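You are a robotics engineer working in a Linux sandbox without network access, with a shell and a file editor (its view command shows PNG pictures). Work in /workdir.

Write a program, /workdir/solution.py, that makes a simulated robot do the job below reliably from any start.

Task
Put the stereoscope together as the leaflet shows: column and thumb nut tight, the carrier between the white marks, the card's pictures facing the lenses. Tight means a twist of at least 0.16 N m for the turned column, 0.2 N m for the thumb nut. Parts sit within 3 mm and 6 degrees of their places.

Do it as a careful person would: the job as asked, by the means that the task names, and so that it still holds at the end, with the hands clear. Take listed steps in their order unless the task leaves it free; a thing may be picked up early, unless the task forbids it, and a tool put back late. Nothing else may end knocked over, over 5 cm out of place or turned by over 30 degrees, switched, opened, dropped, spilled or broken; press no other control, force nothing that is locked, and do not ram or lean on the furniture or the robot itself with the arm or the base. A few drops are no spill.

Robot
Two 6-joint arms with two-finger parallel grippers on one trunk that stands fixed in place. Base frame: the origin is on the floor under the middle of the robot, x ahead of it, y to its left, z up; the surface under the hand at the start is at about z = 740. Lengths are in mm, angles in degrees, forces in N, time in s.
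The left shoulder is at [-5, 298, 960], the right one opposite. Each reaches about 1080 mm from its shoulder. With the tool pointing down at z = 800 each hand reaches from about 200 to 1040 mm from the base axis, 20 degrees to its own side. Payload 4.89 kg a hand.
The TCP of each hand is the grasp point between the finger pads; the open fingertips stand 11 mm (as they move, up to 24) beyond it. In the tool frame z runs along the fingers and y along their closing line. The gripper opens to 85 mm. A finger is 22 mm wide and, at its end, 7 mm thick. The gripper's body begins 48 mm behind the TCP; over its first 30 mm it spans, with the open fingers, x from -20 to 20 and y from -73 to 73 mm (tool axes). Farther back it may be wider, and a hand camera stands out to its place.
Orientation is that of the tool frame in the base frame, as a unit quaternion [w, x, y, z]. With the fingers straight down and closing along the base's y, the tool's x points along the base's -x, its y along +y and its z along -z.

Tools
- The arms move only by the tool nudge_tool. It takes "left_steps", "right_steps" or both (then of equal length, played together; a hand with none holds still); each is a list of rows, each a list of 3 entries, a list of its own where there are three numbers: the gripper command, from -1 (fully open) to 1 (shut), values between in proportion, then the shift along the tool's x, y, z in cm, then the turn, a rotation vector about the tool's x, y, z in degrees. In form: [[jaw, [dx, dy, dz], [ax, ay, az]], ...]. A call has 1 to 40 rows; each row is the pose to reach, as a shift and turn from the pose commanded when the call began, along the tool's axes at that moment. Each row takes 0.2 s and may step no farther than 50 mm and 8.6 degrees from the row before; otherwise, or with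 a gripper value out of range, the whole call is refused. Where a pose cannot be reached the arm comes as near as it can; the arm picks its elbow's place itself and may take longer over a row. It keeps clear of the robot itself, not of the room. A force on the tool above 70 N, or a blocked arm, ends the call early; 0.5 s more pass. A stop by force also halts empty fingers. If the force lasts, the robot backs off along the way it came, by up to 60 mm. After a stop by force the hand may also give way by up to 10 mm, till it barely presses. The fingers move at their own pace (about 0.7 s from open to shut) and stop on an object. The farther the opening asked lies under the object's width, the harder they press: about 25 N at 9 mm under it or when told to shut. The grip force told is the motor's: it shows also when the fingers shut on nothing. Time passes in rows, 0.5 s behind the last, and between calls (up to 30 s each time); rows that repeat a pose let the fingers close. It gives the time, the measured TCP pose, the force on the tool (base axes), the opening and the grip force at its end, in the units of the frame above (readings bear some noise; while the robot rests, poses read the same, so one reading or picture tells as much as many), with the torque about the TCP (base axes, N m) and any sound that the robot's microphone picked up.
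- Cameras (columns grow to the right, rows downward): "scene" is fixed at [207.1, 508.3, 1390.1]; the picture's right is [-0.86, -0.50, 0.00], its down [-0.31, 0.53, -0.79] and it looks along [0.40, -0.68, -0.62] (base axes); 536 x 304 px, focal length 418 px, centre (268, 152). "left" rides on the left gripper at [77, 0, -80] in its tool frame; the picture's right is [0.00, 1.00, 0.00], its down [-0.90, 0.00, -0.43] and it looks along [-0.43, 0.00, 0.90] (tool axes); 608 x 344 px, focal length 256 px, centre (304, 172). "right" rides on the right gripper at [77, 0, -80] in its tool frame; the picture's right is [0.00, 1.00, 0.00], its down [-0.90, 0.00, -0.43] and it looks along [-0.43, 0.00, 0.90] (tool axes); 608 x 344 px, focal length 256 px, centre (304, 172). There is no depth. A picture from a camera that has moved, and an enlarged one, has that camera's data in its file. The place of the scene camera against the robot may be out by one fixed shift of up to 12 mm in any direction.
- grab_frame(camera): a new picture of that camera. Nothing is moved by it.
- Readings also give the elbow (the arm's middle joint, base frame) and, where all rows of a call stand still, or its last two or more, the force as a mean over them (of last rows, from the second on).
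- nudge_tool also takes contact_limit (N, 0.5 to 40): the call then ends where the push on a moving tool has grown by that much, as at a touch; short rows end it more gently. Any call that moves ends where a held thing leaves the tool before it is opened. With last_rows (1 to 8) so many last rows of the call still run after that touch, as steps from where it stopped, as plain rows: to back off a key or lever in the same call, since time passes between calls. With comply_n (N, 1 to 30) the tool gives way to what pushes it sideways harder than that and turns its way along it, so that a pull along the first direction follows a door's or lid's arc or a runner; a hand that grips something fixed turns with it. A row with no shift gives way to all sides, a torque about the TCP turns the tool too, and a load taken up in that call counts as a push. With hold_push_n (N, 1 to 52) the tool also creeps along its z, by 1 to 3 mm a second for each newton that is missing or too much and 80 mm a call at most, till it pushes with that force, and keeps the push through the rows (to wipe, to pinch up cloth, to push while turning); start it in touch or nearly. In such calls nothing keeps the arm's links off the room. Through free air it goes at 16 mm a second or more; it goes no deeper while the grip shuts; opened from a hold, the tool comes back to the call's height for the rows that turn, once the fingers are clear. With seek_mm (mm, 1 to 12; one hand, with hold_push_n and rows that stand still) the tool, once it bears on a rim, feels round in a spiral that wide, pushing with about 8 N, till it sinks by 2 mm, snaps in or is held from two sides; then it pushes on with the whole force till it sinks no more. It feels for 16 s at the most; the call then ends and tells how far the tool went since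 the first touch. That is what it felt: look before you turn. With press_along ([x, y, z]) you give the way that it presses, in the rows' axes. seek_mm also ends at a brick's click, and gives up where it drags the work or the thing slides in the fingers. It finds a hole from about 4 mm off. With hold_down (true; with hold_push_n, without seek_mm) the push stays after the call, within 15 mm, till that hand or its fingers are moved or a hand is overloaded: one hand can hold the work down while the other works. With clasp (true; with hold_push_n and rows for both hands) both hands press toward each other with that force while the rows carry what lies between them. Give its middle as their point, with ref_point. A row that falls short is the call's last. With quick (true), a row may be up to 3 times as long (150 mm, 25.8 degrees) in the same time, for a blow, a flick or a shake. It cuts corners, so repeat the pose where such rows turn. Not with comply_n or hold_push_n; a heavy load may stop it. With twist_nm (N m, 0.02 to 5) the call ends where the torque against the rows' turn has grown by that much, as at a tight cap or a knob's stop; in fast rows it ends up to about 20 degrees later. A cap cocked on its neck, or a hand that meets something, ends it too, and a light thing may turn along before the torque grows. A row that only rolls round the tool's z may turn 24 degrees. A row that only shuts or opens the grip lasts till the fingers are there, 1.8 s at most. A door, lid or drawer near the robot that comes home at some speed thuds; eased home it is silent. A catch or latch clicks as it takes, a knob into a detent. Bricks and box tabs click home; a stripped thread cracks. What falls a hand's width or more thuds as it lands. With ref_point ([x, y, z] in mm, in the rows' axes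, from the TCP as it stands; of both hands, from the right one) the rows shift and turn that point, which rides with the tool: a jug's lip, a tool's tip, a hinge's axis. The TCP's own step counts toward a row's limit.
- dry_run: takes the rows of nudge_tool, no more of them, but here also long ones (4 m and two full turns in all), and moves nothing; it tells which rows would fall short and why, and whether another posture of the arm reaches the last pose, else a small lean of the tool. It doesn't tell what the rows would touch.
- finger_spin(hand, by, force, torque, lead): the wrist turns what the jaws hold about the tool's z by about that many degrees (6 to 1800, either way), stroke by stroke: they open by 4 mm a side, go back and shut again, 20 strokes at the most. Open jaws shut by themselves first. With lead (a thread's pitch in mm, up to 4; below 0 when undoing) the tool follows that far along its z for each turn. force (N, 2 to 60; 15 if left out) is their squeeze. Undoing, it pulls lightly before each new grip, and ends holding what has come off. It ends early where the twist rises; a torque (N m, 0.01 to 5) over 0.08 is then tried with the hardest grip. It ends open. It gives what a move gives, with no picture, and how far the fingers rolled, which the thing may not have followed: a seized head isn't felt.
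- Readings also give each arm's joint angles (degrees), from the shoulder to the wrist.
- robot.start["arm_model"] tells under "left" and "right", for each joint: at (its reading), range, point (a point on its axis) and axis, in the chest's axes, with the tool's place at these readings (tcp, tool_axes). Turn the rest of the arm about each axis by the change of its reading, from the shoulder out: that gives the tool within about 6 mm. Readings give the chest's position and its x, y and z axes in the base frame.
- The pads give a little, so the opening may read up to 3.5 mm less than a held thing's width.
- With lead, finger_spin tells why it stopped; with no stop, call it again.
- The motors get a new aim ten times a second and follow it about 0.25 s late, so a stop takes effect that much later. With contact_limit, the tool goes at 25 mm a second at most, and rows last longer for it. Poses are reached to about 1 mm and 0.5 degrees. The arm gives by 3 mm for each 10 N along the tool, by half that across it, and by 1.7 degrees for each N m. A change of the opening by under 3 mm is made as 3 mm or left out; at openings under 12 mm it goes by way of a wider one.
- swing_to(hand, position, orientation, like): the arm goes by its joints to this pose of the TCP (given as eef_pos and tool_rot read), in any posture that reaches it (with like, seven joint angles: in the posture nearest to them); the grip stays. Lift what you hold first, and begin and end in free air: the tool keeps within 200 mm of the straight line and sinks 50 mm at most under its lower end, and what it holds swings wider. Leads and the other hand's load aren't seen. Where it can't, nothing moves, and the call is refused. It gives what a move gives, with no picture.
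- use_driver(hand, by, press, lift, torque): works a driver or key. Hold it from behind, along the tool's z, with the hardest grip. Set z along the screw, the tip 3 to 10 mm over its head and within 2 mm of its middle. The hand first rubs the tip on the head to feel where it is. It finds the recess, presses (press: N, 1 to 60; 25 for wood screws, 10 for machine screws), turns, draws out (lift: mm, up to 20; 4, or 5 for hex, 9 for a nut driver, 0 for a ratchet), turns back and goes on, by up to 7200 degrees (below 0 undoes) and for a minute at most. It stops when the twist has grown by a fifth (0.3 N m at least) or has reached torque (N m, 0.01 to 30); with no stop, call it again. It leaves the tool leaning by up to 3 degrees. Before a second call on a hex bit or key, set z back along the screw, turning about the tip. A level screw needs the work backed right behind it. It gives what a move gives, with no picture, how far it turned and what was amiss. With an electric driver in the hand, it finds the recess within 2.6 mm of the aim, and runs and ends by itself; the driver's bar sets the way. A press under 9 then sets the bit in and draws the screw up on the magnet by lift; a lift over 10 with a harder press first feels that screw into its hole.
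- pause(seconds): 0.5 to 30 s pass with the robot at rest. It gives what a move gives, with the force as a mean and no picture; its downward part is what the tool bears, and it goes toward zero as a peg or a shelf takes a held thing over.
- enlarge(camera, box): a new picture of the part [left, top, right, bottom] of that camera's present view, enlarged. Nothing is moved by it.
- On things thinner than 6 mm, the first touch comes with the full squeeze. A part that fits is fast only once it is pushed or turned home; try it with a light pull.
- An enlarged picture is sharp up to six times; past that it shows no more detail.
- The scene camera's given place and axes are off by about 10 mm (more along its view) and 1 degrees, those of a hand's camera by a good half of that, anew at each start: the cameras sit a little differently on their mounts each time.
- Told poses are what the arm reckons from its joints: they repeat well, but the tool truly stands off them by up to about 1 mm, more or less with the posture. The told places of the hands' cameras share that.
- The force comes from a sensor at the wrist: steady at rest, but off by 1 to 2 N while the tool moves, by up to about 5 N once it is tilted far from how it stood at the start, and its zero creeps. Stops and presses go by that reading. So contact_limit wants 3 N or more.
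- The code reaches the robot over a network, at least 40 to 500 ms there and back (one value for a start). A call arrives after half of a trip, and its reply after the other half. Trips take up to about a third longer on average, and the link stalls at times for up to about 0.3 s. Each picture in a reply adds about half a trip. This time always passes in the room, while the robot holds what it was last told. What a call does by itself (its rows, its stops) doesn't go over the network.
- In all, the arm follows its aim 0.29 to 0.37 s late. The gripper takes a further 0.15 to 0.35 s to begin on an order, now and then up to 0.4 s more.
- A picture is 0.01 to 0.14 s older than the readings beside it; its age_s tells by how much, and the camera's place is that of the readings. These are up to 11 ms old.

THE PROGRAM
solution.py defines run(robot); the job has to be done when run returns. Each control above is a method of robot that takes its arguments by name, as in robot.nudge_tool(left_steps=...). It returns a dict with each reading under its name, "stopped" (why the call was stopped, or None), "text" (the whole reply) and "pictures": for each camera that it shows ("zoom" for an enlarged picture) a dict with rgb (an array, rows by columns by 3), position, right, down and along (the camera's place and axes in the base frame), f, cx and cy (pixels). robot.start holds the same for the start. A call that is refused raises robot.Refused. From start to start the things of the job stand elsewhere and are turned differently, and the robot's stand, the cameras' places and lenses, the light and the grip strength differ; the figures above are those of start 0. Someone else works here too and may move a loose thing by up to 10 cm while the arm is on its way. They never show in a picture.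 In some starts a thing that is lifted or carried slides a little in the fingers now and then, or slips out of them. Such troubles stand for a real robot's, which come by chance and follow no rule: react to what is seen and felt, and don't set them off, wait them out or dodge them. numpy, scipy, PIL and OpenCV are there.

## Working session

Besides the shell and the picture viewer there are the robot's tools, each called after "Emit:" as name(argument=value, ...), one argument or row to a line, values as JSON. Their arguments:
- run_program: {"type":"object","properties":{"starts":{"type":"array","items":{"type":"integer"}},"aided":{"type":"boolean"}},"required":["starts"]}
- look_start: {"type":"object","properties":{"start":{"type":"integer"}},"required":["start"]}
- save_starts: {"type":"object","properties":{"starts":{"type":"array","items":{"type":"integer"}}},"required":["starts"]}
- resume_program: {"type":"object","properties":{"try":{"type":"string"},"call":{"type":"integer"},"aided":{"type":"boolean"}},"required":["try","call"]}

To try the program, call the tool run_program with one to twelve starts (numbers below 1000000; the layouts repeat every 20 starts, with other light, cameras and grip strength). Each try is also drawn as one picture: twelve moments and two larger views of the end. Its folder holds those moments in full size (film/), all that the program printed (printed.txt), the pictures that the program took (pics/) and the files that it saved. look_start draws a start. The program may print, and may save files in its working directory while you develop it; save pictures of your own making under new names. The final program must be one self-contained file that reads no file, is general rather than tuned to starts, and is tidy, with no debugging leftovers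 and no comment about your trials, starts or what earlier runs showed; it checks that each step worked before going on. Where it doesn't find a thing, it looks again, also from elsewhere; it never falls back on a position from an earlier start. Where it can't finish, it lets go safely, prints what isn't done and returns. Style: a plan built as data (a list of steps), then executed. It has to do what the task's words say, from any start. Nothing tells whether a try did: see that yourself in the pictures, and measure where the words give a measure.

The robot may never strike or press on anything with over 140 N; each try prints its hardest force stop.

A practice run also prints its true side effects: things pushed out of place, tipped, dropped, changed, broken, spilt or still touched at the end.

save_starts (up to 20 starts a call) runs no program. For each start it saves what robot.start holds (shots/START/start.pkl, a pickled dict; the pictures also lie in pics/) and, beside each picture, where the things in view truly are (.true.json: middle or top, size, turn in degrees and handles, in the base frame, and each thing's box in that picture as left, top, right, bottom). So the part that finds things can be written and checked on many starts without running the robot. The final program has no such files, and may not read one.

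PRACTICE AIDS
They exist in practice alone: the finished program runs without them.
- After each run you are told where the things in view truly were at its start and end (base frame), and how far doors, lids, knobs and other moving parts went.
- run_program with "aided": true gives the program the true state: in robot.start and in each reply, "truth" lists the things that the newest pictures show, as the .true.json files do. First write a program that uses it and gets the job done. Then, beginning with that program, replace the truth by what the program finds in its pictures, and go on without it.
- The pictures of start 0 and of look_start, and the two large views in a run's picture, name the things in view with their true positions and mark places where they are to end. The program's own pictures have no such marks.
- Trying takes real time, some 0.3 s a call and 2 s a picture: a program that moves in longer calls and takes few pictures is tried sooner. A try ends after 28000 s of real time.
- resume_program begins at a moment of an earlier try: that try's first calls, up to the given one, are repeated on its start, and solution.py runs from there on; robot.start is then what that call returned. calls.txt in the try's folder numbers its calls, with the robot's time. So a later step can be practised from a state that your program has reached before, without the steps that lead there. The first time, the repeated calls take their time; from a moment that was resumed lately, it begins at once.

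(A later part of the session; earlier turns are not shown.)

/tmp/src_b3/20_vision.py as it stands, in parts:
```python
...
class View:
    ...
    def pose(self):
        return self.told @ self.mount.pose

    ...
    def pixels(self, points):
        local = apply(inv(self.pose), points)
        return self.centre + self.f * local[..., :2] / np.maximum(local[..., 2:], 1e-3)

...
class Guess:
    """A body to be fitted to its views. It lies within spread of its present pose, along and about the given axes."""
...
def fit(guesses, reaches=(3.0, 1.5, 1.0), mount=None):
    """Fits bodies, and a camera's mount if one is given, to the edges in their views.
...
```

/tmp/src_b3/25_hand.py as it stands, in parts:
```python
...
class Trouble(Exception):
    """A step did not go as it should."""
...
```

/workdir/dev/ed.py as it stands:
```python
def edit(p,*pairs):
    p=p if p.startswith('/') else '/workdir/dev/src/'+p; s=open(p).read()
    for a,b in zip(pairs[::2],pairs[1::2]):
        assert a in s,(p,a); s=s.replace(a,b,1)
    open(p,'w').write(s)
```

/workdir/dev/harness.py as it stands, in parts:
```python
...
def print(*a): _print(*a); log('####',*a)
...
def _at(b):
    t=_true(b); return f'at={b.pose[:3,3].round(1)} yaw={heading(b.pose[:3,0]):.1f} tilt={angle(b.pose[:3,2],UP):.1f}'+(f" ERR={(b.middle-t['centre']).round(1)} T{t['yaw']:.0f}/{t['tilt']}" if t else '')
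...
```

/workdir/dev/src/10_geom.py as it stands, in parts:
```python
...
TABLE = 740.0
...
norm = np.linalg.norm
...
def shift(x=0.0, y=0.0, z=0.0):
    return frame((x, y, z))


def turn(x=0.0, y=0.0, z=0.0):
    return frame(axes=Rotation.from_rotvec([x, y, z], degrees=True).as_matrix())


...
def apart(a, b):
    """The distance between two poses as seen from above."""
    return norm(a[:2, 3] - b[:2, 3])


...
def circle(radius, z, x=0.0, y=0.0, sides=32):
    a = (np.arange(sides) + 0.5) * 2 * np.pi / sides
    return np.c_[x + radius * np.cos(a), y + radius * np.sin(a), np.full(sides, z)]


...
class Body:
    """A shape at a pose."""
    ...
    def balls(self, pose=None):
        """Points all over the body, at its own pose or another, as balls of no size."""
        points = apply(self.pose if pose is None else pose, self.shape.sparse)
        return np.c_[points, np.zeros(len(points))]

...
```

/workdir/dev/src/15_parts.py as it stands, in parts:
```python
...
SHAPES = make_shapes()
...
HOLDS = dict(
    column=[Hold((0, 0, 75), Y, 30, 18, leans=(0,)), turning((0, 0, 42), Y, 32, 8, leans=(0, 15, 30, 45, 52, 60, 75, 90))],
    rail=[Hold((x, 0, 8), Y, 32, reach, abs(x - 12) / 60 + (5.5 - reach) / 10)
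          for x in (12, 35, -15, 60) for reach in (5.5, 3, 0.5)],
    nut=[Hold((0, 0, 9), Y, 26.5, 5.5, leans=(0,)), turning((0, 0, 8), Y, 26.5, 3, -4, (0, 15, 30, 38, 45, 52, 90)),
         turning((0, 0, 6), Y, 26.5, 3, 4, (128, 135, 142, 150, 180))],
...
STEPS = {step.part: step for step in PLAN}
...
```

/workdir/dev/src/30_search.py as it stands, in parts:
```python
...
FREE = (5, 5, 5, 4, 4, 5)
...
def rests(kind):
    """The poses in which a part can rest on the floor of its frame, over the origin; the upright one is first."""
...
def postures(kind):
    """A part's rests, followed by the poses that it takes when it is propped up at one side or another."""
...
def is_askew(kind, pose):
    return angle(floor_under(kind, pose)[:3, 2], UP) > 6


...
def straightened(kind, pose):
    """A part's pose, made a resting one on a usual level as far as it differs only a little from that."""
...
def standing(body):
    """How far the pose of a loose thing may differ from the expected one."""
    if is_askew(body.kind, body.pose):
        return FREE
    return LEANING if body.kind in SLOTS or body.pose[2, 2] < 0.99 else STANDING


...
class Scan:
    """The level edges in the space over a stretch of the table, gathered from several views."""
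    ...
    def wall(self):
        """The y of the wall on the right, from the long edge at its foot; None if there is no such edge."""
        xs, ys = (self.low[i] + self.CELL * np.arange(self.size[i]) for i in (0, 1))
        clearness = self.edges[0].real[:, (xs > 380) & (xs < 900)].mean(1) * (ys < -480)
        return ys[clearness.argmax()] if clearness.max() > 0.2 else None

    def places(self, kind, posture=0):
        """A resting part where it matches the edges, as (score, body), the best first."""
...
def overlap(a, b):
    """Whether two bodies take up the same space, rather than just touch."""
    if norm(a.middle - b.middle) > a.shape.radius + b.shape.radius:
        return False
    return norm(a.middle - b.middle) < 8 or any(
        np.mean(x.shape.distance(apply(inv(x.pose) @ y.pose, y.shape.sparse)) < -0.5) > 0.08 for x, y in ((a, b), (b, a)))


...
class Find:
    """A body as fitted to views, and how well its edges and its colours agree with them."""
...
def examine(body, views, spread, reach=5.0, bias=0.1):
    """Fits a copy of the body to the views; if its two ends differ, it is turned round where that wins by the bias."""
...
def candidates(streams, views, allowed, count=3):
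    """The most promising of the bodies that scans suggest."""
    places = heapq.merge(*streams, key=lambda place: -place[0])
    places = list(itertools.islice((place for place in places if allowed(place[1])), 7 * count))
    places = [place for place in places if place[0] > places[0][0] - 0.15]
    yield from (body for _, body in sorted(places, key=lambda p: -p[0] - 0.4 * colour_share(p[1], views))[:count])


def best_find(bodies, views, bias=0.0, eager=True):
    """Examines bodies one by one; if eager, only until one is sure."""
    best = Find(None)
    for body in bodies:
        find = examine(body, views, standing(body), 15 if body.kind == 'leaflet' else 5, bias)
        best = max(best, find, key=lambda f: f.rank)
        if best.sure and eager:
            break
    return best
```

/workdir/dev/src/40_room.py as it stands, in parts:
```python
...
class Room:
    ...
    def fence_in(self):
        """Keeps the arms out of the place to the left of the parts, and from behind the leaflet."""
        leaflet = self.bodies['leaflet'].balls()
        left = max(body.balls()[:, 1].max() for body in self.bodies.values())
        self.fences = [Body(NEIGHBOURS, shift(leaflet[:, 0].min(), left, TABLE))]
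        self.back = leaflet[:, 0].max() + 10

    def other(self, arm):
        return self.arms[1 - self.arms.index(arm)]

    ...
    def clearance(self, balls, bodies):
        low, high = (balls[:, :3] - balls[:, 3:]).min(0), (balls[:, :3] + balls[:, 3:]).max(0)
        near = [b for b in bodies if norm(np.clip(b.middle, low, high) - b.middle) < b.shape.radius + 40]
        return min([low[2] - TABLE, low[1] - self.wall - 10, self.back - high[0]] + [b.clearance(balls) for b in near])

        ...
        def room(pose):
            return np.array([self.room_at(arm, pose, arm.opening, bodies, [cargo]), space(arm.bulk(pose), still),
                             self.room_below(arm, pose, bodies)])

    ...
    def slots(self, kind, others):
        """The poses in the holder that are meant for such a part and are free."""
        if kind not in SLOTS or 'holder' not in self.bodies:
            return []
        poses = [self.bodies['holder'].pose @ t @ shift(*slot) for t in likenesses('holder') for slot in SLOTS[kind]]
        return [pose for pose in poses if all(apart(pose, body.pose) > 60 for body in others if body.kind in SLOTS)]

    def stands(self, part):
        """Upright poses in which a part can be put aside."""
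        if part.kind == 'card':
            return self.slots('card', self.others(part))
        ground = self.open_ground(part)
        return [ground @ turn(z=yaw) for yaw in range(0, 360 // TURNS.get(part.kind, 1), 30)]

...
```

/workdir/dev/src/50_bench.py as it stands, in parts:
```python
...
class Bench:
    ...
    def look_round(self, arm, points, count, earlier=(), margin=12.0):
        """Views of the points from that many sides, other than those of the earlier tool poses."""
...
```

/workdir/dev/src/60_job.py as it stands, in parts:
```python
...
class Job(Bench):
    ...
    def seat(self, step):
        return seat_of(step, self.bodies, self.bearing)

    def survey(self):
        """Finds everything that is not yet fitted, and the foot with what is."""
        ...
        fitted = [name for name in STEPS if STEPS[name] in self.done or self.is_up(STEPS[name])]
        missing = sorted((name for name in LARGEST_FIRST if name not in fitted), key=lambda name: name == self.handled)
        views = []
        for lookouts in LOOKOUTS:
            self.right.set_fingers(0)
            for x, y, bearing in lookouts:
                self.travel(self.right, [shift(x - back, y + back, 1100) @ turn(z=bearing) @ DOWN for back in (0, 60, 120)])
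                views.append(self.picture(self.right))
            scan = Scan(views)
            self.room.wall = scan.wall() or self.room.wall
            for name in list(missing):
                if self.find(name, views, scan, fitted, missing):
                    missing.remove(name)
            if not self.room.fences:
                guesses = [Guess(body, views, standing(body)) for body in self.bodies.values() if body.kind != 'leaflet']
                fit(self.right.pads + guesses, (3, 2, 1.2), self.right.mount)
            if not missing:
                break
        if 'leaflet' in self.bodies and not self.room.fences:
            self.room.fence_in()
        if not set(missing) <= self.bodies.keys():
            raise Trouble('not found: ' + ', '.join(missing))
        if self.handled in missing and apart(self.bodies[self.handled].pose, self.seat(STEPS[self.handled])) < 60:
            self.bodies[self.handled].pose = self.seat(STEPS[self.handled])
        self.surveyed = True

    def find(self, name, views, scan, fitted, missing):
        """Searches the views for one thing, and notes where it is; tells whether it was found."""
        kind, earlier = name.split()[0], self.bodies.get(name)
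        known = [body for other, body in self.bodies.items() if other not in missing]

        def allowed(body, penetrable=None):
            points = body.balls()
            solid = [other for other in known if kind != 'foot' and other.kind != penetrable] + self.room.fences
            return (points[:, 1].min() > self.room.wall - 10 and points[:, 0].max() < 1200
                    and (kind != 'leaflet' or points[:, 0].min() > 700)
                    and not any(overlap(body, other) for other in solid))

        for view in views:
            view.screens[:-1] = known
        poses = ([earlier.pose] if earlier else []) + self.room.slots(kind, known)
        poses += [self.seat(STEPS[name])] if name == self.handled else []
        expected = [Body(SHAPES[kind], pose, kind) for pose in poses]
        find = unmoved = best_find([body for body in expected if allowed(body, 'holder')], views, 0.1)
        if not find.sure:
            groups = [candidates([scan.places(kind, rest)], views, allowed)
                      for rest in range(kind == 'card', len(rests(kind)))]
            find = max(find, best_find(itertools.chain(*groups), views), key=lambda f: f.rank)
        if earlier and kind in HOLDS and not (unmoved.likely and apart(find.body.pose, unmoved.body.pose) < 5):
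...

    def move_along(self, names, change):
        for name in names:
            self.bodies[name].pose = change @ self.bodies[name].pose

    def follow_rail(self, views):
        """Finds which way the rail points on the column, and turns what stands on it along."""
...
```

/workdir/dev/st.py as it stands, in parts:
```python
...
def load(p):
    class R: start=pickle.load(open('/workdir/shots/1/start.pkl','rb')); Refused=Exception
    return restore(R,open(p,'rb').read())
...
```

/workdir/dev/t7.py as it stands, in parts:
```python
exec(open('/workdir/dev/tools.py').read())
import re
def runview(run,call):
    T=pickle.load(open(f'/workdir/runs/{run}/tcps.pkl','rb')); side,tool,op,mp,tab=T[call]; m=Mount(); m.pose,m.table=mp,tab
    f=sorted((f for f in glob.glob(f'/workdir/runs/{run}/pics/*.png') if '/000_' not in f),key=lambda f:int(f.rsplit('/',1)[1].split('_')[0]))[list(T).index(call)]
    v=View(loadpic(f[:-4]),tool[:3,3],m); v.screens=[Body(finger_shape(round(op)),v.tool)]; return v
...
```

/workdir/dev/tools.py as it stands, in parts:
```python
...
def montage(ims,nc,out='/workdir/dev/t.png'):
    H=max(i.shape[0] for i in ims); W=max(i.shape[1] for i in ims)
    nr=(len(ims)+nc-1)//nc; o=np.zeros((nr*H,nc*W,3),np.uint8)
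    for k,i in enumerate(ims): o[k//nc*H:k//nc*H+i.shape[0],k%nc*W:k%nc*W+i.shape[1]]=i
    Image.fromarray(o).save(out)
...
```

```bash
cd /workdir; grep -v "^    call" runs/035_start60/log.txt | awk '/dropped hood/,/trouble/' | grep -n "hood" | cut -c1-200 | head -30; grep "call50[6-9]\|call510" runs/035_start60/log.txt | cut -c1-250; python3 - <<'E'
import pickle
T=pickle.load(open('/workdir/runs/035_start60/tcps.pkl','rb')); print([c for c in T if 250<c<515])
E
```

```text
1:===== dropped hood over [ 603.53 -433.33  850.  ] call 449
67:  examine hood n=8 e=0.07 c=0.27 d=[-0.6  1.7  0.3  0.   0.   0.9] at=[ 603.5 -431.7  740.3] yaw=7.4 tilt=0.0 ERR=[81.5  3.3  8. ] T-11/90
68:  examine hood n=8 e=0.33 c=0.39 d=[  -2.7    4.1   -1.1    0.1   -0.  -179.1] at=[ 516.1 -433.   738.9] yaw=-177.1 tilt=0.1 ERR=[-5.9  2.   6.7] T-11/90
69:  examine hood n=8 e=0.28 c=0.41 d=[ 1.2  1.6  0.6  0.   0.  -0.5] at=[ 637.4 -519.8  740.6] yaw=88.5 tilt=0.0 ERR=[115.4 -84.8   8.4] T-11/90
70:  examine hood n=8 e=0.31 c=0.42 d=[ 4.2  5.4 -0.  -0.  -0.  -4.3] at=[ 559.4 -425.7  740. ] yaw=-6.3 tilt=0.0 ERR=[37.4  9.3  7.7] T-11/90
71:  examine hood n=8 e=0.61 c=0.59 d=[ -0.4   0.4   2.8   3.8 -10.5 176.4] at=[ 552.8 -433.5  763.9] yaw=-122.4 tilt=92.2 ERR=[ 0.   0.9 -0.3] T-11/90
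72:  find_fallen: hood e=0.61 c=0.59 at=[ 552.8 -433.5  763.9] yaw=-122.4 tilt=92.2 ERR=[ 0.   0.9 -0.3] T-11/90 
102:#### dropped hood [([522.0, -435.0, 763.0], -11.0, 90)] at=[ 553.7 -432.1  763.5] yaw=0.8 tilt=90.0 ERR=[0.9 2.3 0.5] T-11/90
103:===== hood t 1421.3 call 506
106:#### hood: the fingertips met nothing to slide
171:  examine hood n=8 e=0.64 c=0.57 d=[-2.1 -2.9 -0.1 -3.1  1.5 -2.6] at=[ 553.8 -435.1  761.4] yaw=-61.3 tilt=88.5 ERR=[ 1.1  1.  -0.7] T-11/90
180:===== hood t 1629.2 call 561
183:#### hood: the fingertips met nothing to slide
233:  examine hood n=8 e=0.61 c=0.61 d=[-0.5 -0.8 -0.   0.2 -1.3  0.1] at=[ 553.2 -434.8  763. ] yaw=175.0 tilt=91.3 ERR=[ 0.5  1.2 -0.7] T-11/90
242:===== hood t 1810.3 call 607
245:#### hood: the fingertips met nothing to slide
295:  examine hood n=8 e=0.63 c=0.59 d=[-2.9 -0.7 -0.   0.   2.5 -2.6] at=[ 553.8 -435.5  760.6] yaw=-48.4 tilt=87.5 ERR=[ 1.1  0.4 -1. ] T-11/90
304:===== hood t 1985.2 call 653
307:#### hood: the fingertips met nothing to slide
357:  examine hood n=8 e=0.61 c=0.61 d=[ 0.2 -0.2  0.2  0.  -1.5  0.5] at=[ 552.6 -434.6  763.7] yaw=161.4 tilt=91.5 ERR=[-0.1  1.3 -0.1] T-11/90
366:===== hood t 2155.9 call 699
369:#### hood: the fingertips met nothing to slide
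419:  examine hood n=8 e=0.62 c=0.58 d=[-1.   0.4  0.1  0.6 -1.3 -0.2] at=[ 553.2 -434.4  762.5] yaw=-171.6 tilt=91.3 ERR=[ 0.4  1.2 -1.2] T-11/90
428:===== hood t 2332.4 call 745
431:#### hood: the fingertips met nothing to slide
481:  examine hood n=8 e=0.61 c=0.61 d=[ 0.3 -0.   0.7 -0.6 -1.6  0.1] at=[ 553.  -434.3  763.8] yaw=175.0 tilt=91.6 ERR=[ 0.2  1.6 -0. ] T-11/90
501:===== hood t 2538.9 call 799
504:#### hood: the fingertips met nothing to slide
554:  examine hood n=8 e=0.62 c=0.58 d=[-0.8 -0.1  0.2  0.3 -1.3 -0.2] at=[ 553.4 -434.4  762.7] yaw=-173.9 tilt=91.3 ERR=[ 0.7  1.3 -1. ] T-11/90
563:===== hood t 2711.1 call 845
    call507 t=1440.5 r  {} pos=[649.3, -97.3, 924.7] F=[0.2, -0.3, 0.9] T=0.0 o=0.0  
    call508 t=1443.6 r  {'quick': True} pos=[554.7, -414.6, 885.4] F=[-1.1, 0.4, -0.3] T=0.07 o=0.0  
    call509 t=1447.4 r  {'contact_limit': 5} pos=[524.1, -431.6, 824.5] F=[-0.7, -0.1, -0.3] T=0.03 o=0.0  
    call510 t=1451.0 r  {'contact_limit': 3} pos=[525.0, -432.0, 806.5] F=[-0.6, -0.1, 0.1] T=0.01 o=0.0  
[257, 259, 261, 263, 265, 267, 269, 271, 273, 276, 278, 281, 290, 292, 294, 296, 298, 300, 302, 304, 306, 308, 310, 312, 314, 315, 318, 322, 325, 334, 336, 338, 340, 342, 344, 346, 348, 350, 352, 355, 357, 359, 362, 364, 367, 376, 378, 380, 382, 384, 386, 388, 390, 392, 394, 397, 399, 401, 403, 405, 407, 411, 414, 416, 419, 421, 423, 425, 427, 429, 431, 433, 436, 440, 443, 452, 454, 456, 458, 460, 462, 464, 466, 468, 470, 472, 474, 476, 478, 480, 482, 486, 489, 491, 494, 496, 498, 500, 502, 504, 506]
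```

```bash
cd /workdir; cat > /tmp/v.py <<'E'
exec(open('/workdir/dev/t7.py').read().split("if __name__")[0])
ims=[(255*(runview('035_start60',c).rgb/255.)**0.7).astype(np.uint8)[::-1,::-1] for c in (476,478,480,482,403,405)]
montage(ims,2)
E
python3 /tmp/v.py
```

```text
(no output)
```

View /workdir/dev/t.png

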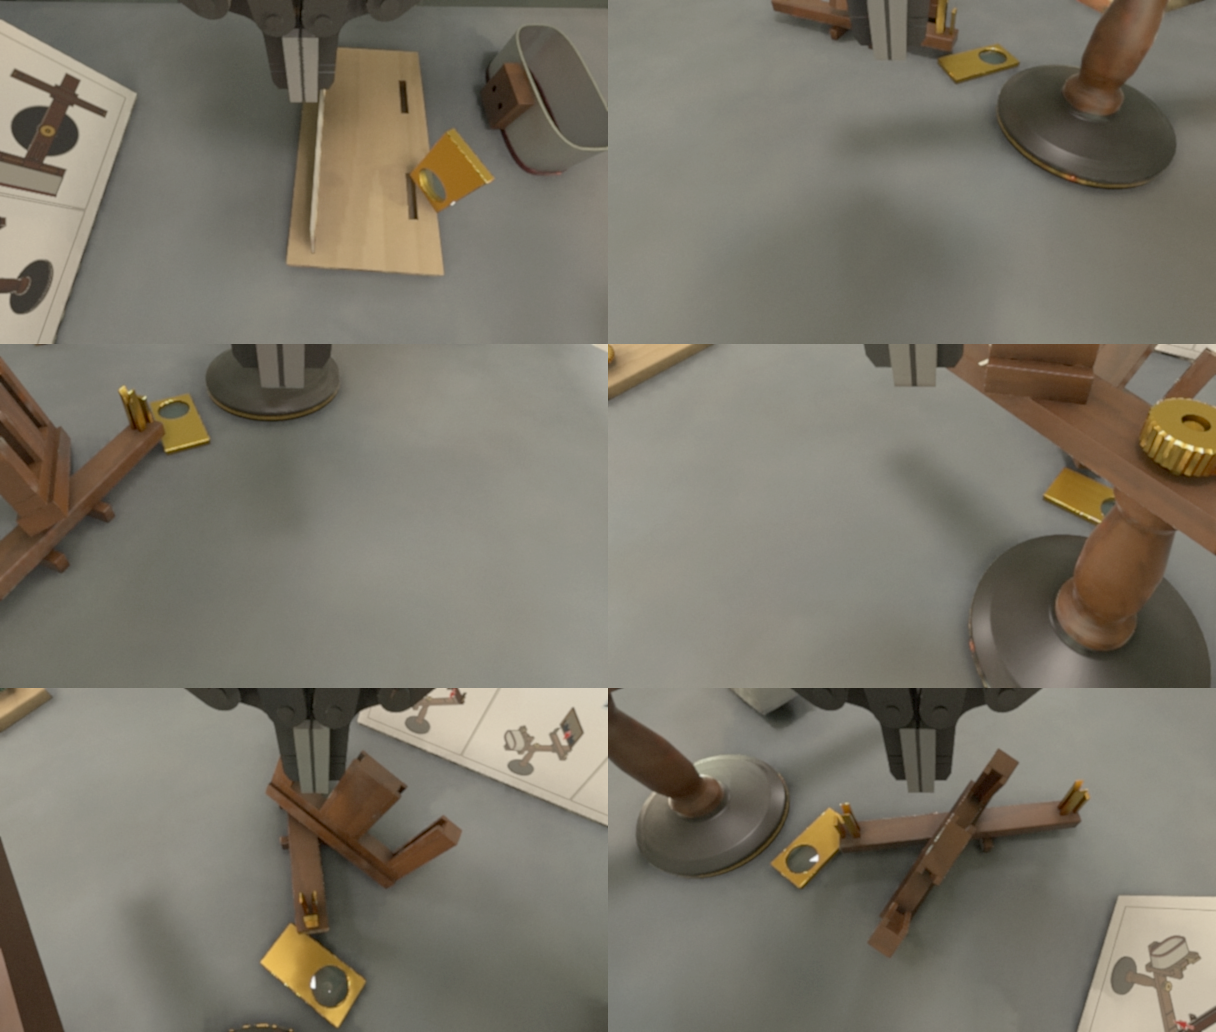

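```bash
cd /workdir; cp -r dev/src /tmp/src_b4; cat > /tmp/e.py <<'E'
exec(open('/workdir/dev/ed.py').read())
s=open('/workdir/dev/src/60_job.py').read()
a=s.index("            scan = Scan(views)\n            self.room.wall"); b=s.index("    def move_along")
s=s[:a]+'''            scan = Scan(views)
            self.room.wall = scan.wall() or self.room.wall
            for source in (None, scan):
                for name in list(missing):
                    if self.find(name, views, source, fitted, missing):
                        missing.remove(name)
            if not self.room.fences:
                guesses = [Guess(body, views, standing(body)) for body in self.bodies.values() if body.kind != 'leaflet']
                fit(self.right.pads + guesses, (3, 2, 1.2), self.right.mount)
            if not missing:
                break
        if 'leaflet' in self.bodies and not self.room.fences:
            self.room.fence_in()
        if not set(missing) <= self.bodies.keys():
            raise Trouble('not found: ' + ', '.join(missing))
        if self.handled in missing and apart(self.bodies[self.handled].pose, self.seat(STEPS[self.handled])) < 60:
            self.bodies[self.handled].pose = self.seat(STEPS[self.handled])
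        self.surveyed = True

    def find(self, name, views, scan, fitted, missing):
        """Searches the views for one thing, and notes where it is; tells whether it was found.

        Without a scan it is only looked for where it was.
        """
        kind, earlier = name.split()[0], self.bodies.get(name)
        if scan is None and (earlier is None or name == self.handled):
            return False
        known = [body for other, body in self.bodies.items() if other not in missing]
        for view in views:
            view.screens[:-1] = known
        allowed = functools.partial(self.room.has_space_for, known=known)
        poses = ([earlier.pose] if earlier else []) + (self.room.slots(kind, known) if scan else [])
        poses += [self.seat(STEPS[name])] if name == self.handled else []
        find = unmoved = best_find([Body(SHAPES[kind], pose, kind) for pose in poses], views, allowed, 0.1)
        if scan and not find.sure:
            groups = [candidates([scan.places(kind, rest)], views, allowed)
                      for rest in range(kind == 'card', len(rests(kind)))]
            find = max(find, best_find(itertools.chain(*groups), views, allowed), key=lambda f: f.rank)
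        moved = not unmoved.likely or apart(find.body.pose, unmoved.body.pose) > 5
        if scan and earlier and kind in HOLDS and (moved or (name == self.handled and not find.sure)):
            find = self.find_fallen(earlier, find, views, known, allowed)
        if not (find.likely if scan else find.sure):
            return False
        body = self.bodies[name] = replace(find.body, pose=straightened(kind, find.body.pose))
        if name == 'foot' and earlier and apart(body.pose, earlier.pose) > 3:
            self.move_along(fitted, shift(*(body.pose - earlier.pose)[:2, 3]))
        if name == 'foot' and 'rail' in fitted:
            self.follow_rail(views)
        return True

    def find_fallen(self, part, find, views, known, allowed):
        """Looks closely where a part was last, and where it now seems to be: it may lie on or against other things."""
        if find.sure and all(body.clearance(find.body.balls()) > 15 for body in known):
            return find
        props = [body for body in self.bodies.values() if body is not part]
        tops = [body.pose[2, 3] + top for body in known if (top := dict(holder=16, rail=12).get(body.kind))]

        def borne(body):
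            points = body.balls()
            rests_on_table = points[:, 2].min() < TABLE + 2 and not is_askew(body.kind, body.pose)
            return (rests_on_table or min(prop.clearance(points) for prop in props) < 6) and allowed(body)

        best, seeming = Find(None), [find.body] if find.likely else []
        for spot in [part] + [body for body in seeming if apart(body.pose, part.pose) > 60]:
            middle, close = spot.middle[:2], []
            with contextlib.suppress(Trouble):
                close = self.look_round(self.right, circle(part.shape.radius + 20, TABLE + 30, *middle), 4, margin=60)
            for view in close:
                view.screens[:-1] = known
            close += sorted(views, key=lambda view: norm(view.pixels(spot.middle) - view.centre))[:4]
            scans = [Scan(close, middle - 170, middle + 170, floor) for floor in [TABLE] + tops]
            streams = [scan.places(part.kind, posture) for scan in scans for posture in range(len(postures(part.kind)))]
            bodies = [body for body in seeming if apart(body.pose, spot.pose) <= 60]
            found = best_find(itertools.chain(bodies, candidates(streams, close, borne, 10)), close, allowed, eager=False)
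            best = max(best, found, key=lambda f: f.rank)
            if best.sure:
                break
        return best

'''+s[b:]
open('/workdir/dev/src/60_job.py','w').write(s)
s=open('/workdir/dev/src/30_search.py').read()
a=s.index("def best_find")
s=s[:a]+'''def best_find(bodies, views, allowed, bias=0.0, eager=True):
    """Examines bodies one by one. If eager it stops at the first that is sure; else it works on the best ones."""
    finds = []
    for body in filter(allowed, bodies):
        find = examine(body, views, standing(body), 15 if body.kind == 'leaflet' else 5, bias)
        finds += [find] if allowed(find.body) else []
        if eager and finds and finds[-1].sure:
            break
    for find in [] if eager else sorted(finds, key=lambda f: -f.rating)[:3]:
        while not find.sure:
            tilts = [replace(find.body, pose=find.body.pose @ shift(*find.body.shape.middle) @ turn(*way)
                             @ shift(*-find.body.shape.middle)) for way in np.vstack([np.zeros(3), circle(4, 0, sides=4)])]
            better = max((examine(body, views, FREE, 5, 0.1) for body in tilts), key=lambda f: f.rating)
            if better.rating < find.rating + 0.02 or not allowed(better.body):
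                break
            finds.append(find := better)
    return max(finds, key=lambda f: f.rank, default=Find(None))

'''
open('/workdir/dev/src/30_search.py','w').write(s)
edit('40_room.py','''    def stands(self, part):''','''    def has_space_for(self, body, known):
        """Whether a body can be at its pose, with the known ones where they are."""
        points = body.balls()
        slotted = any(apart(slot, body.pose) < 8 and abs(slot - body.pose)[2, 3] < 4 for slot in self.slots(body.kind, []))
        solid = [other for other in known if body.kind != 'foot' and not (slotted and other.kind == 'holder')]
        return (points[:, 1].min() > self.wall - 10 and points[:, 0].max() < 1200
                and (body.kind != 'leaflet' or points[:, 0].min() > 700)
                and not any(overlap(body, other) for other in solid + self.fences))

    def stands(self, part):''')
E
python3 /tmp/e.py
cat > dev/t9.py <<'E'
# offline replay of surveys of run 035
exec(open('/workdir/dev/st.py').read())
exec(open('/workdir/dev/t7.py').read().split("import re")[1].split("if __name__")[0])
import json
def loadpic(path):
    d=json.load(open(path+'.json')); d['rgb']=np.array(Image.open(path+'.png').convert('RGB')); return d
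R='035_start60'
def replay(state,name,calls,close,fix={}):
    j=load(f'/workdir/runs/{R}/{state}'); j.handled=name
    for k,p in fix.items(): j.bodies[k].pose=p
    q=[runview(R,c) for c in calls]
    j.travel=lambda *a:None; j.right.set_fingers=lambda o:None; j.right.mount=q[0].mount
    def pic(*a):
        if not q: raise Trouble('no more pictures')
        return q.pop(0)
    j.picture=pic
    j.look_round=lambda *a,**k:[runview(R,c) for c in close]
    t=time.time()
    try: j.survey()
    except Trouble as e: print(e)
    print(name,_at(j.bodies[name]),round(time.time()-t))
    return j
L1=shift(623,-354,756)@turn(z=27); FIN=shift(560,-76,872)@turn(z=108)
w=sys.argv[1]
if w=='0': replay('state_254_droppedlens1.pkl','lens 1',range(257,272,2),[])
if w=='1': replay('state_331_droppedfin.pkl','fin',range(334,349,2),[],{'lens 1':L1})
if w=='2': replay('state_373_droppedboard.pkl','board',range(376,391,2),[401,403,405,407],{'lens 1':L1,'fin':FIN})
E
for w in 0 1 2; do python3 dev/t9.py $w; tail -n 22 /tmp/st/log.txt | cut -c1-170; done
```

```text
< truncated: earlier output is in /tmp/bash_jobs.1000/fbaf2d727295/stdout >
=[ 557.  -404.2  747. ] yaw=164.5 tilt=13.1
  examine#275 lens n=4 e=0.24 c=0.19 d=[-2.3  0.4  0.8  0.3  3.6 -0.1] at=[ 555.9 -405.2  746.3] yaw=166.5 tilt=13.1
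  examine#276 lens n=4 e=0.24 c=0.18 d=[-2.  -2.   0.6 -2.1  3.2 -0.8] at=[ 555.4 -405.9  746.3] yaw=165.9 tilt=16.2
  examine#277 lens n=4 e=0.16 c=0.13 d=[-0.1 -0.4 -0.2 -0.3 -0.3  1.4] at=[ 508.2 -280.1  874. ] yaw=160.8 tilt=35.2
  examine#278 lens n=4 e=0.16 c=0.14 d=[ 1.5 -1.5  0.2 -2.6 -2.4  0.1] at=[ 508.1 -280.7  874.2] yaw=159.2 tilt=34.4
  examine#279 lens n=4 e=0.16 c=0.13 d=[ 1.1  0.8  0.3  1.5 -1.8  2.1] at=[ 508.8 -280.   874.2] yaw=161.5 tilt=33.9
  examine#280 lens n=4 e=0.16 c=0.13 d=[-1.4  0.9 -0.4  2.3  1.6  2.4] at=[ 507.9 -279.7  874. ] yaw=162.1 tilt=36.1
  examine#281 lens n=4 e=0.16 c=0.13 d=[-1.9 -1.8 -0.8 -2.   1.1  0.5] at=[ 507.7 -280.2  873.4] yaw=159.6 tilt=36.6
  examine#282 lens n=4 e=0.26 c=0.03 d=[-0.6 -0.3 -0.5 -0.6  1.2 -0.4] at=[ 541.  -238.9  875.9] yaw=90.5 tilt=91.6
  examine#283 lens n=4 e=0.26 c=0.03 d=[ 0.8 -2.  -0.8 -3.7 -0.4 -0.4] at=[ 541.1 -238.6  876.2] yaw=80.0 tilt=92.8
  examine#284 lens n=4 e=0.25 c=0.03 d=[ 0.5  1.1 -1.1  1.3  0.4 -0.1] at=[ 540.9 -238.3  876.5] yaw=74.4 tilt=93.6
  examine#285 lens n=4 e=0.26 c=0.03 d=[-2.   1.3 -0.2  2.6  2.7 -0.4] at=[ 540.9 -239.1  875.6] yaw=139.0 tilt=90.2
  examine#286 lens n=4 e=0.25 c=0.03 d=[-1.5 -1.6  0.2 -2.3  1.6 -0.5] at=[ 541.1 -239.6  875.2] yaw=-151.1 tilt=89.1
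  find_fallen: lens e=0.24 c=0.19 at=[ 554.9 -406.3  745.8] yaw=166.5 tilt=15.4 cpu=11.9
#### no more pictures
#### lens 1 at=[ 623.9 -354.1  740. ] yaw=26.6 tilt=0.0 240
no more pictures
fin at=[560.  -75.8 740. ] yaw=108.2 tilt=0.0 261
  examine#285 fin n=4 e=0.26 c=0.44 d=[ 1.3 -1.5  0.1 -2.8 -2.5  0.1] at=[706.9 -84.6 739.3] yaw=2.4 tilt=24.2
  examine#286 fin n=4 e=0.23 c=0.44 d=[ 1.1  0.8  0.3  2.1 -2.3 -0.7] at=[706.8 -85.1 739.7] yaw=1.6 tilt=25.0
  examine#287 fin n=4 e=0.24 c=0.44 d=[-1.   0.7  0.3  2.   1.5 -1.4] at=[707.7 -85.1 739.8] yaw=1.8 tilt=25.0
  examine#288 fin n=4 e=0.27 c=0.44 d=[-0.9 -1.5  0.2 -2.8  1.3 -0.4] at=[707.7 -84.5 739.4] yaw=2.6 tilt=24.2
  examine#289 fin n=4 e=0.22 c=0.40 d=[ 0.2 -1.2 -0.4 -1.2 -0.1  0.1] at=[705.7 -87.9 742.6] yaw=-179.9 tilt=28.4
  examine#290 fin n=4 e=0.23 c=0.40 d=[ 0.1 -2.3 -0.2 -3.6  0.7 -0.5] at=[707.4 -88.2 742.9] yaw=-178.6 tilt=28.9
  examine#291 fin n=4 e=0.23 c=0.42 d=[-0.2 -2.5 -1.3 -1.1 -0.  -0.1] at=[707.6 -85.7 740.6] yaw=-178.7 tilt=25.7
  examine#292 fin n=4 e=0.22 c=0.41 d=[-1.5 -2.1 -1.1 -0.6  2.5  1.1] at=[705.9 -86.  740.8] yaw=-179.1 tilt=26.2
  examine#293 fin n=4 e=0.21 c=0.41 d=[ 1.  -1.   0.1 -2.4 -0.3  0.6] at=[703.4 -89.1 744. ] yaw=179.0 tilt=30.2
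  examine#294 fin n=4 e=0.27 c=0.43 d=[-0.  -1.2 -0.6 -1.  -0.5  0.7] at=[707.6 -84.9 739.5] yaw=-178.2 tilt=24.7
  examine#295 fin n=4 e=0.22 c=0.41 d=[ 1.5  0.5  0.6 -0.9 -1.5 -0.6] at=[707.6 -87.2 742. ] yaw=-178.6 tilt=27.8
  examine#296 fin n=4 e=0.27 c=0.43 d=[ 1.4  0.1 -0.5  1.5 -2.4  1. ] at=[707.8 -84.6 739.6] yaw=-177.6 tilt=24.4
  examine#297 fin n=4 e=0.26 c=0.42 d=[-1.1  0.  -0.7  1.5  1.3  1.4] at=[707.2 -84.6 739.4] yaw=-178.0 tilt=24.3
  examine#298 fin n=4 e=0.23 c=0.42 d=[-0.9 -2.  -0.3 -3.1  1.1  0.6] at=[707.  -85.4 740. ] yaw=-178.9 tilt=25.3
  examine#299 fin n=4 e=0.27 c=0.43 d=[ 0.1 -0.  -0.2  0.1 -0.8  0.3] at=[707.6 -84.7 739.4] yaw=-177.6 tilt=24.4
  examine#300 fin n=4 e=0.24 c=0.42 d=[ 1.5 -0.4  0.4 -1.7 -2.6 -0.7] at=[707.7 -85.5 740.3] yaw=-178.1 tilt=25.5
  examine#301 fin n=4 e=0.27 c=0.43 d=[ 1.5  1.4  0.   2.7 -2.7  0.2] at=[707.8 -84.5 739.5] yaw=-177.3 tilt=24.3
  examine#302 fin n=4 e=0.26 c=0.42 d=[-0.9  1.3 -0.2  2.7  1.   0.6] at=[707.2 -84.6 739.3] yaw=-177.8 tilt=24.2
  examine#303 fin n=4 e=0.24 c=0.42 d=[-0.8 -1.  -0.  -2.2  0.8 -0.2] at=[707.1 -85.1 739.7] yaw=-178.6 tilt=25.0
  find_fallen: fin e=0.25 c=0.46 at=[706.4 -82.8 739.3] yaw=-178.4 tilt=12.3 cpu=26.2
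#### no more pictures
#### fin at=[560.  -75.8 740. ] yaw=108.2 tilt=0.0 261
Still running in the background as job /tmp/bash_jobs.1000/fbaf2d727295 (pid 8938).
```

```bash
cd /workdir; kill -- -$(cat /tmp/bash_jobs.1000/fbaf2d727295/pid); head -30 /tmp/st/log.txt | cut -c1-170; grep -v "^    call" runs/035_start60/log.txt | awk '/dropped lens 1/,/dropped lens 2/' | cut -c1-170 | head -20
```

```text
  examine foot n=8 e=0.03 c=0.34 d=[-0.3 -0.8 -0.  -0.  -0.   0.1] at=[ 546.7 -131.5  740. ] yaw=-13.4 tilt=0.0
  examine holder n=8 e=0.09 c=0.09 d=[-2.2 -1.2 -0.   0.   0.  -1.4] at=[ 665.5 -398.4  740. ] yaw=-5.0 tilt=0.0
  examine leaflet n=8 e=0.16 c=0.65 d=[-1.  -1.8 -0.   0.   0.   0.1] at=[ 871.3 -243.5  740. ] yaw=-0.2 tilt=0.0
  examine hood n=8 e=0.03 c=0.40 d=[ 0.8  0.1  0.  -0.  -0.  -1. ] at=[466.1   3.3 740. ] yaw=-103.0 tilt=0.0
  examine carrier n=8 e=0.05 c=0.06 d=[ 0.4 -1.6 -0.   0.  -0.  -0.3] at=[738.4 -45.2 740. ] yaw=-51.9 tilt=0.0
  examine fin n=8 e=0.10 c=0.11 d=[-4.   7.8  0.1  0.   0.  -0.4] at=[553.9 -82.2 872.1] yaw=107.6 tilt=0.0
  examine card n=8 e=0.08 c=0.61 facing=0.51 d=[   2.3   -3.2   -0.     2.3   -0.2 -180. ] at=[ 703.4 -403.3  746. ] yaw=176.3 tilt=1.5
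  examine lens n=8 e=0.18 c=0.16 d=[ 2.6 -0.8  0.  -0.6 -0.3  0.3] at=[ 625.7 -353.5  756. ] yaw=27.3 tilt=0.7
  examine lens n=8 e=0.07 c=0.09 d=[-0.3 -8.8  2.3 -5.1  0.3 -0.1] at=[ 647.2 -144.8  743.3] yaw=-63.8 tilt=90.3
  examine foot n=8 e=0.03 c=0.34 d=[-0.3 -0.8 -0.  -0.  -0.   0.1] at=[ 546.7 -131.5  740. ] yaw=-13.4 tilt=0.0
  examine foot n=8 e=0.20 c=0.36 d=[ 2.  -1.  -0.  -0.   0.  -0.1] at=[ 547.7 -330.5  740. ] yaw=-15.1 tilt=0.0
  examine foot n=8 e=0.09 c=0.43 d=[-1.2 -1.5 -0.  -0.  -0.   0.2] at=[1036.5 -489.1  740. ] yaw=-14.8 tilt=0.0
  examine foot n=8 e=0.15 c=0.40 d=[ 2.5  0.1 -0.   0.  -0.   0. ] at=[1106.4  108.5  740. ] yaw=-15.0 tilt=0.0
  examine holder n=8 e=0.09 c=0.09 d=[-2.2 -1.2 -0.   0.   0.  -1.4] at=[ 665.5 -398.4  740. ] yaw=-5.0 tilt=0.0
  examine holder n=8 e=0.27 c=0.24 d=[ 1.1  0.3  0.1 -0.   0.  -1.2] at=[ 598.1 -367.8  740.1] yaw=-3.7 tilt=0.1
  examine holder n=8 e=0.15 c=0.20 d=[-4.3  2.   0.5 -0.  -0.  -3.6] at=[ 745.7 -357.   740.5] yaw=-3.6 tilt=0.0
  examine holder n=8 e=0.13 c=0.15 d=[-3.9 -2.4 -0.1  0.   0.   0.7] at=[ 746.1 -442.4  739.9] yaw=0.7 tilt=0.0
  examine leaflet n=8 e=0.16 c=0.65 d=[-1.  -1.8 -0.   0.   0.   0.1] at=[ 871.3 -243.5  740. ] yaw=-0.2 tilt=0.0
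  examine leaflet n=8 e=0.25 c=0.73 d=[-1.3 -1.7 -0.   0.   0.  -0.1] at=[ 964.2 -201.7  740. ] yaw=-0.1 tilt=0.0
  examine leaflet n=8 e=0.21 c=0.73 d=[-1.3 -0.6 -0.1 -0.   0.  -0.2] at=[ 964.2 -239.6  739.9] yaw=-0.2 tilt=0.0
  examine leaflet n=8 e=0.22 c=0.70 d=[-1.5  0.4  0.   0.   0.  -0.2] at=[ 964.  -271.6  740. ] yaw=-0.2 tilt=0.0
  examine hood n=8 e=0.03 c=0.40 d=[ 0.8  0.1  0.  -0.  -0.  -1. ] at=[466.1   3.3 740. ] yaw=-103.0 tilt=0.0
  examine hood n=8 e=0.32 c=0.66 d=[ 0.3 -0.1  0.   0.  -0.   2.2] at=[365.9 174.8 740. ] yaw=-102.6 tilt=0.0
  examine hood n=8 e=0.29 c=0.56 d=[ 0.7 -0.4  0.  -0.   0.  -0.2] at=[416.4 162.4 740. ] yaw=-105.0 tilt=0.0
  examine hood n=8 e=0.33 c=0.50 d=[  2.1  -4.1   0.    0.   -0.  176.8] at=[ 466.4 -195.5  740. ] yaw=-102.1 tilt=0.0
  examine hood n=8 e=0.20 c=0.79 d=[  -1.3   -1.5   -1.8   -3.8   -3.6 -179.3] at=[375.1 212.3 764.8] yaw=-122.5 tilt=92.4
  examine hood n=8 e=0.18 c=0.69 d=[   0.3   -0.1    1.5    0.9    0.  -179.5] at=[ 863.2 -367.9  763.2] yaw=43.0 tilt=89.4
  examine hood n=8 e=0.26 c=0.39 d=[ -0.8  -0.9   3.1   2.  -12.8 179.5] at=[449.5 244.5 764.3] yaw=-97.8 tilt=91.3
  examine hood n=8 e=0.19 c=0.79 d=[ 1.2  2.2 -1.5  3.7 -2.4  0.4] at=[375.3 211.9 764.7] yaw=-117.6 tilt=92.4
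  examine hood n=8 e=0.18 c=0.69 d=[-0.2  1.4 -1.5 -2.   0.4  0.5] at=[ 863.2 -368.5  763.3] yaw=51.5 tilt=89.6
===== dropped lens 1 over [ 623.67 -354.46  831.01] call 254
  examine foot n=8 e=0.66 c=0.70 d=[ 0.9  0.2  0.3  0.   0.  -0.4] at=[ 547.2 -130.5  740.3] yaw=-13.8 tilt=0.1 ERR=[1.2 0.5 0.3] T-18/0
  follow_rail: at=[ 547.4 -130.5  860. ] yaw=67.9 tilt=0.0 ERR=[1.1 0.7 0. ] T68/0 cpu=4.6
  examine holder n=8 e=0.65 c=0.66 d=[ 0.9  0.2  1.  -0.  -0.1  0.1] at=[ 668.  -397.3  742.1] yaw=-3.5 tilt=0.2
  examine leaflet n=8 e=0.59 c=0.82 d=[ 1.7 -2.4 -0.1 -0.3 -0.1  0. ] at=[ 872.3 -242.   739.9] yaw=-0.3 tilt=0.3
  examine hood n=8 e=0.72 c=0.70 d=[-0.4  0.6  0.7 -0.   0.  -0.1] at=[466.    4.3 741.1] yaw=-102.1 tilt=0.1 ERR=[1.  0.3 0.8] T-102/0
  examine carrier n=8 e=0.57 c=0.59 d=[ 0.3  0.5  0.1 -0.   0.  -0.1] at=[733.2 -46.6 739.8] yaw=-50.5 tilt=0.1 ERR=[ 1.2  0.4 -0.2] T130/0
  examine board n=8 e=0.61 c=0.61 d=[ 0.4 -0.1  0.9 -0.  -0.2  0.1] at=[716.6 164.7 741. ] yaw=-14.0 tilt=0.5 ERR=[0.3 0.8 1. ] T-14/0
  examine fin n=8 e=0.60 c=0.62 d=[ 0.1 -0.3  0.5  0.1 -0.  -0.4] at=[509.1 150.3 740.6] yaw=18.4 tilt=0.2 ERR=[0.1 0.3 0.6] T17/0
  examine card n=8 e=0.82 c=0.74 facing=2.46 d=[0.  0.2 0.4 0.2 0.3 0.3] at=[ 700.7 -399.6  747.1] yaw=-3.6 tilt=2.0 ERR=[0.2 0.3 1.5] T-4/0
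  examine lens n=8 e=0.61 c=0.73 d=[ 1.1 -0.   0.1 -0.2 -0.2  0.3] at=[ 631.3 -441.4  745.1] yaw=-2.0 tilt=1.7 ERR=[ 1.8  0.4 -0.9] T-4/0
  examine lens n=8 e=0.52 c=0.65 d=[ 2.2 -0.6  0.5 -1.2 -1.   3.5] at=[ 626.1 -353.7  740.5] yaw=30.1 tilt=1.6 ERR=[  2.3   0.7 -15.5] T27/0
  examine lens n=8 e=0.38 c=0.55 d=[-4.  -1.2 -0.  -0.1  0.8  0.1] at=[ 631.7 -351.2  746. ] yaw=-3.4 tilt=0.8 ERR=[  9.2   2.9 -10. ] T27/0
  examine lens n=8 e=0.12 c=0.03 d=[-8.1 -2.8 -0.1 -0.5  0.4 -2.8] at=[715.6 194.  891.9] yaw=-16.8 tilt=0.6 ERR=[ 92.8 548.3 135.9] T27/0
  examine lens n=8 e=0.32 c=0.07 d=[ 1.7 -3.2  0.2 -1.3 -2.6 -2.2] at=[ 874.7 -380.2  740.2] yaw=-2.1 tilt=2.9 ERR=[244.3  61.6  -5.8] T-4/0
  examine lens n=8 e=0.27 c=0.15 d=[-0.8  1.7 -0.3  0.1 -1.8  0.5] at=[705.9 -81.3 739.7] yaw=-52.0 tilt=1.8 ERR=[ 82.2 273.5 -16.4] T27/0
  examine lens n=8 e=0.33 c=0.17 d=[ 0.3  3.8 -1.   1.3 -2.4 -5.1] at=[785.9 -14.5 739. ] yaw=-50.1 tilt=2.7 ERR=[161.5 340.  -17. ] T27/0
  examine lens n=8 e=0.03 c=0.05 d=[ 0.1 -2.5 -1.6 -0.4 -0.2  0.1] at=[ 661.3 -284.2  742.9] yaw=21.9 tilt=89.8 ERR=[ 71.2  67.8 -46. ] T27/0
  examine lens n=8 e=0.32 c=0.04 d=[ 0.4  5.   9.9 11.3  0.1  0.4] at=[ 659.2 -100.4  742.6] yaw=154.7 tilt=90.2 ERR=[ 62.1 274.1 -46.5] T27/0
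  examine lens n=8 e=0.20 c=0.02 d=[ 0.2  0.7 -3.3 -1.7 -0.1  0.2] at=[853.1 -98.2 742.8] yaw=143.0 tilt=89.9 ERR=[230.2 288.8 -46.1] T27/0
```

```bash
cd /workdir; ls runs/035_start60/pics | grep png | wc -l; ls runs/035_start60/pics | grep png | head -12 | tr '\n' ' '; python3 - <<'E'
import pickle,json,glob
T=pickle.load(open('/workdir/runs/035_start60/tcps.pkl','rb')); print(len(T), list(T)[:12])
for c in list(T)[:6]: print(c,T[c][1][:3,3].round())
for f in sorted(glob.glob('/workdir/runs/035_start60/pics/*.json'))[:10]:
    d=json.load(open(f)); print(f[-16:],d.get('position'))
E
```

```text
276
1000_right.png 1003_right.png 1005_right.png 1007_right.png 278_zoom.png 280_zoom.png 284_zoom.png 286_zoom.png 289_zoom.png 299_right.png 301_right.png 303_right.png 275 [239, 243, 245, 248, 257, 259, 261, 263, 265, 267, 269, 271]
239 [ 648. -356.  888.]
243 [ 635. -350.  889.]
245 [ 635. -351.  819.]
248 [ 635. -351.  819.]
257 [ 449. -151. 1100.]
259 [ 450. -350. 1100.]
/1000_right.json [510.7, -320.0, 1180.2]
/1003_right.json [638.6, -266.2, 1179.1]
/1005_right.json [724.0, -119.4, 1179.8]
/1007_right.json [568.3, 135.1, 1179.4]
cs/278_zoom.json [598.2, -205.3, 1075.6]
cs/280_zoom.json [714.8, -393.2, 968.0]
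cs/284_zoom.json [639.8, -273.2, 968.8]
cs/286_zoom.json [639.4, -273.7, 899.3]
cs/289_zoom.json [639.5, -273.7, 899.3]
s/299_right.json [372.7, -150.7, 1180.1]
```

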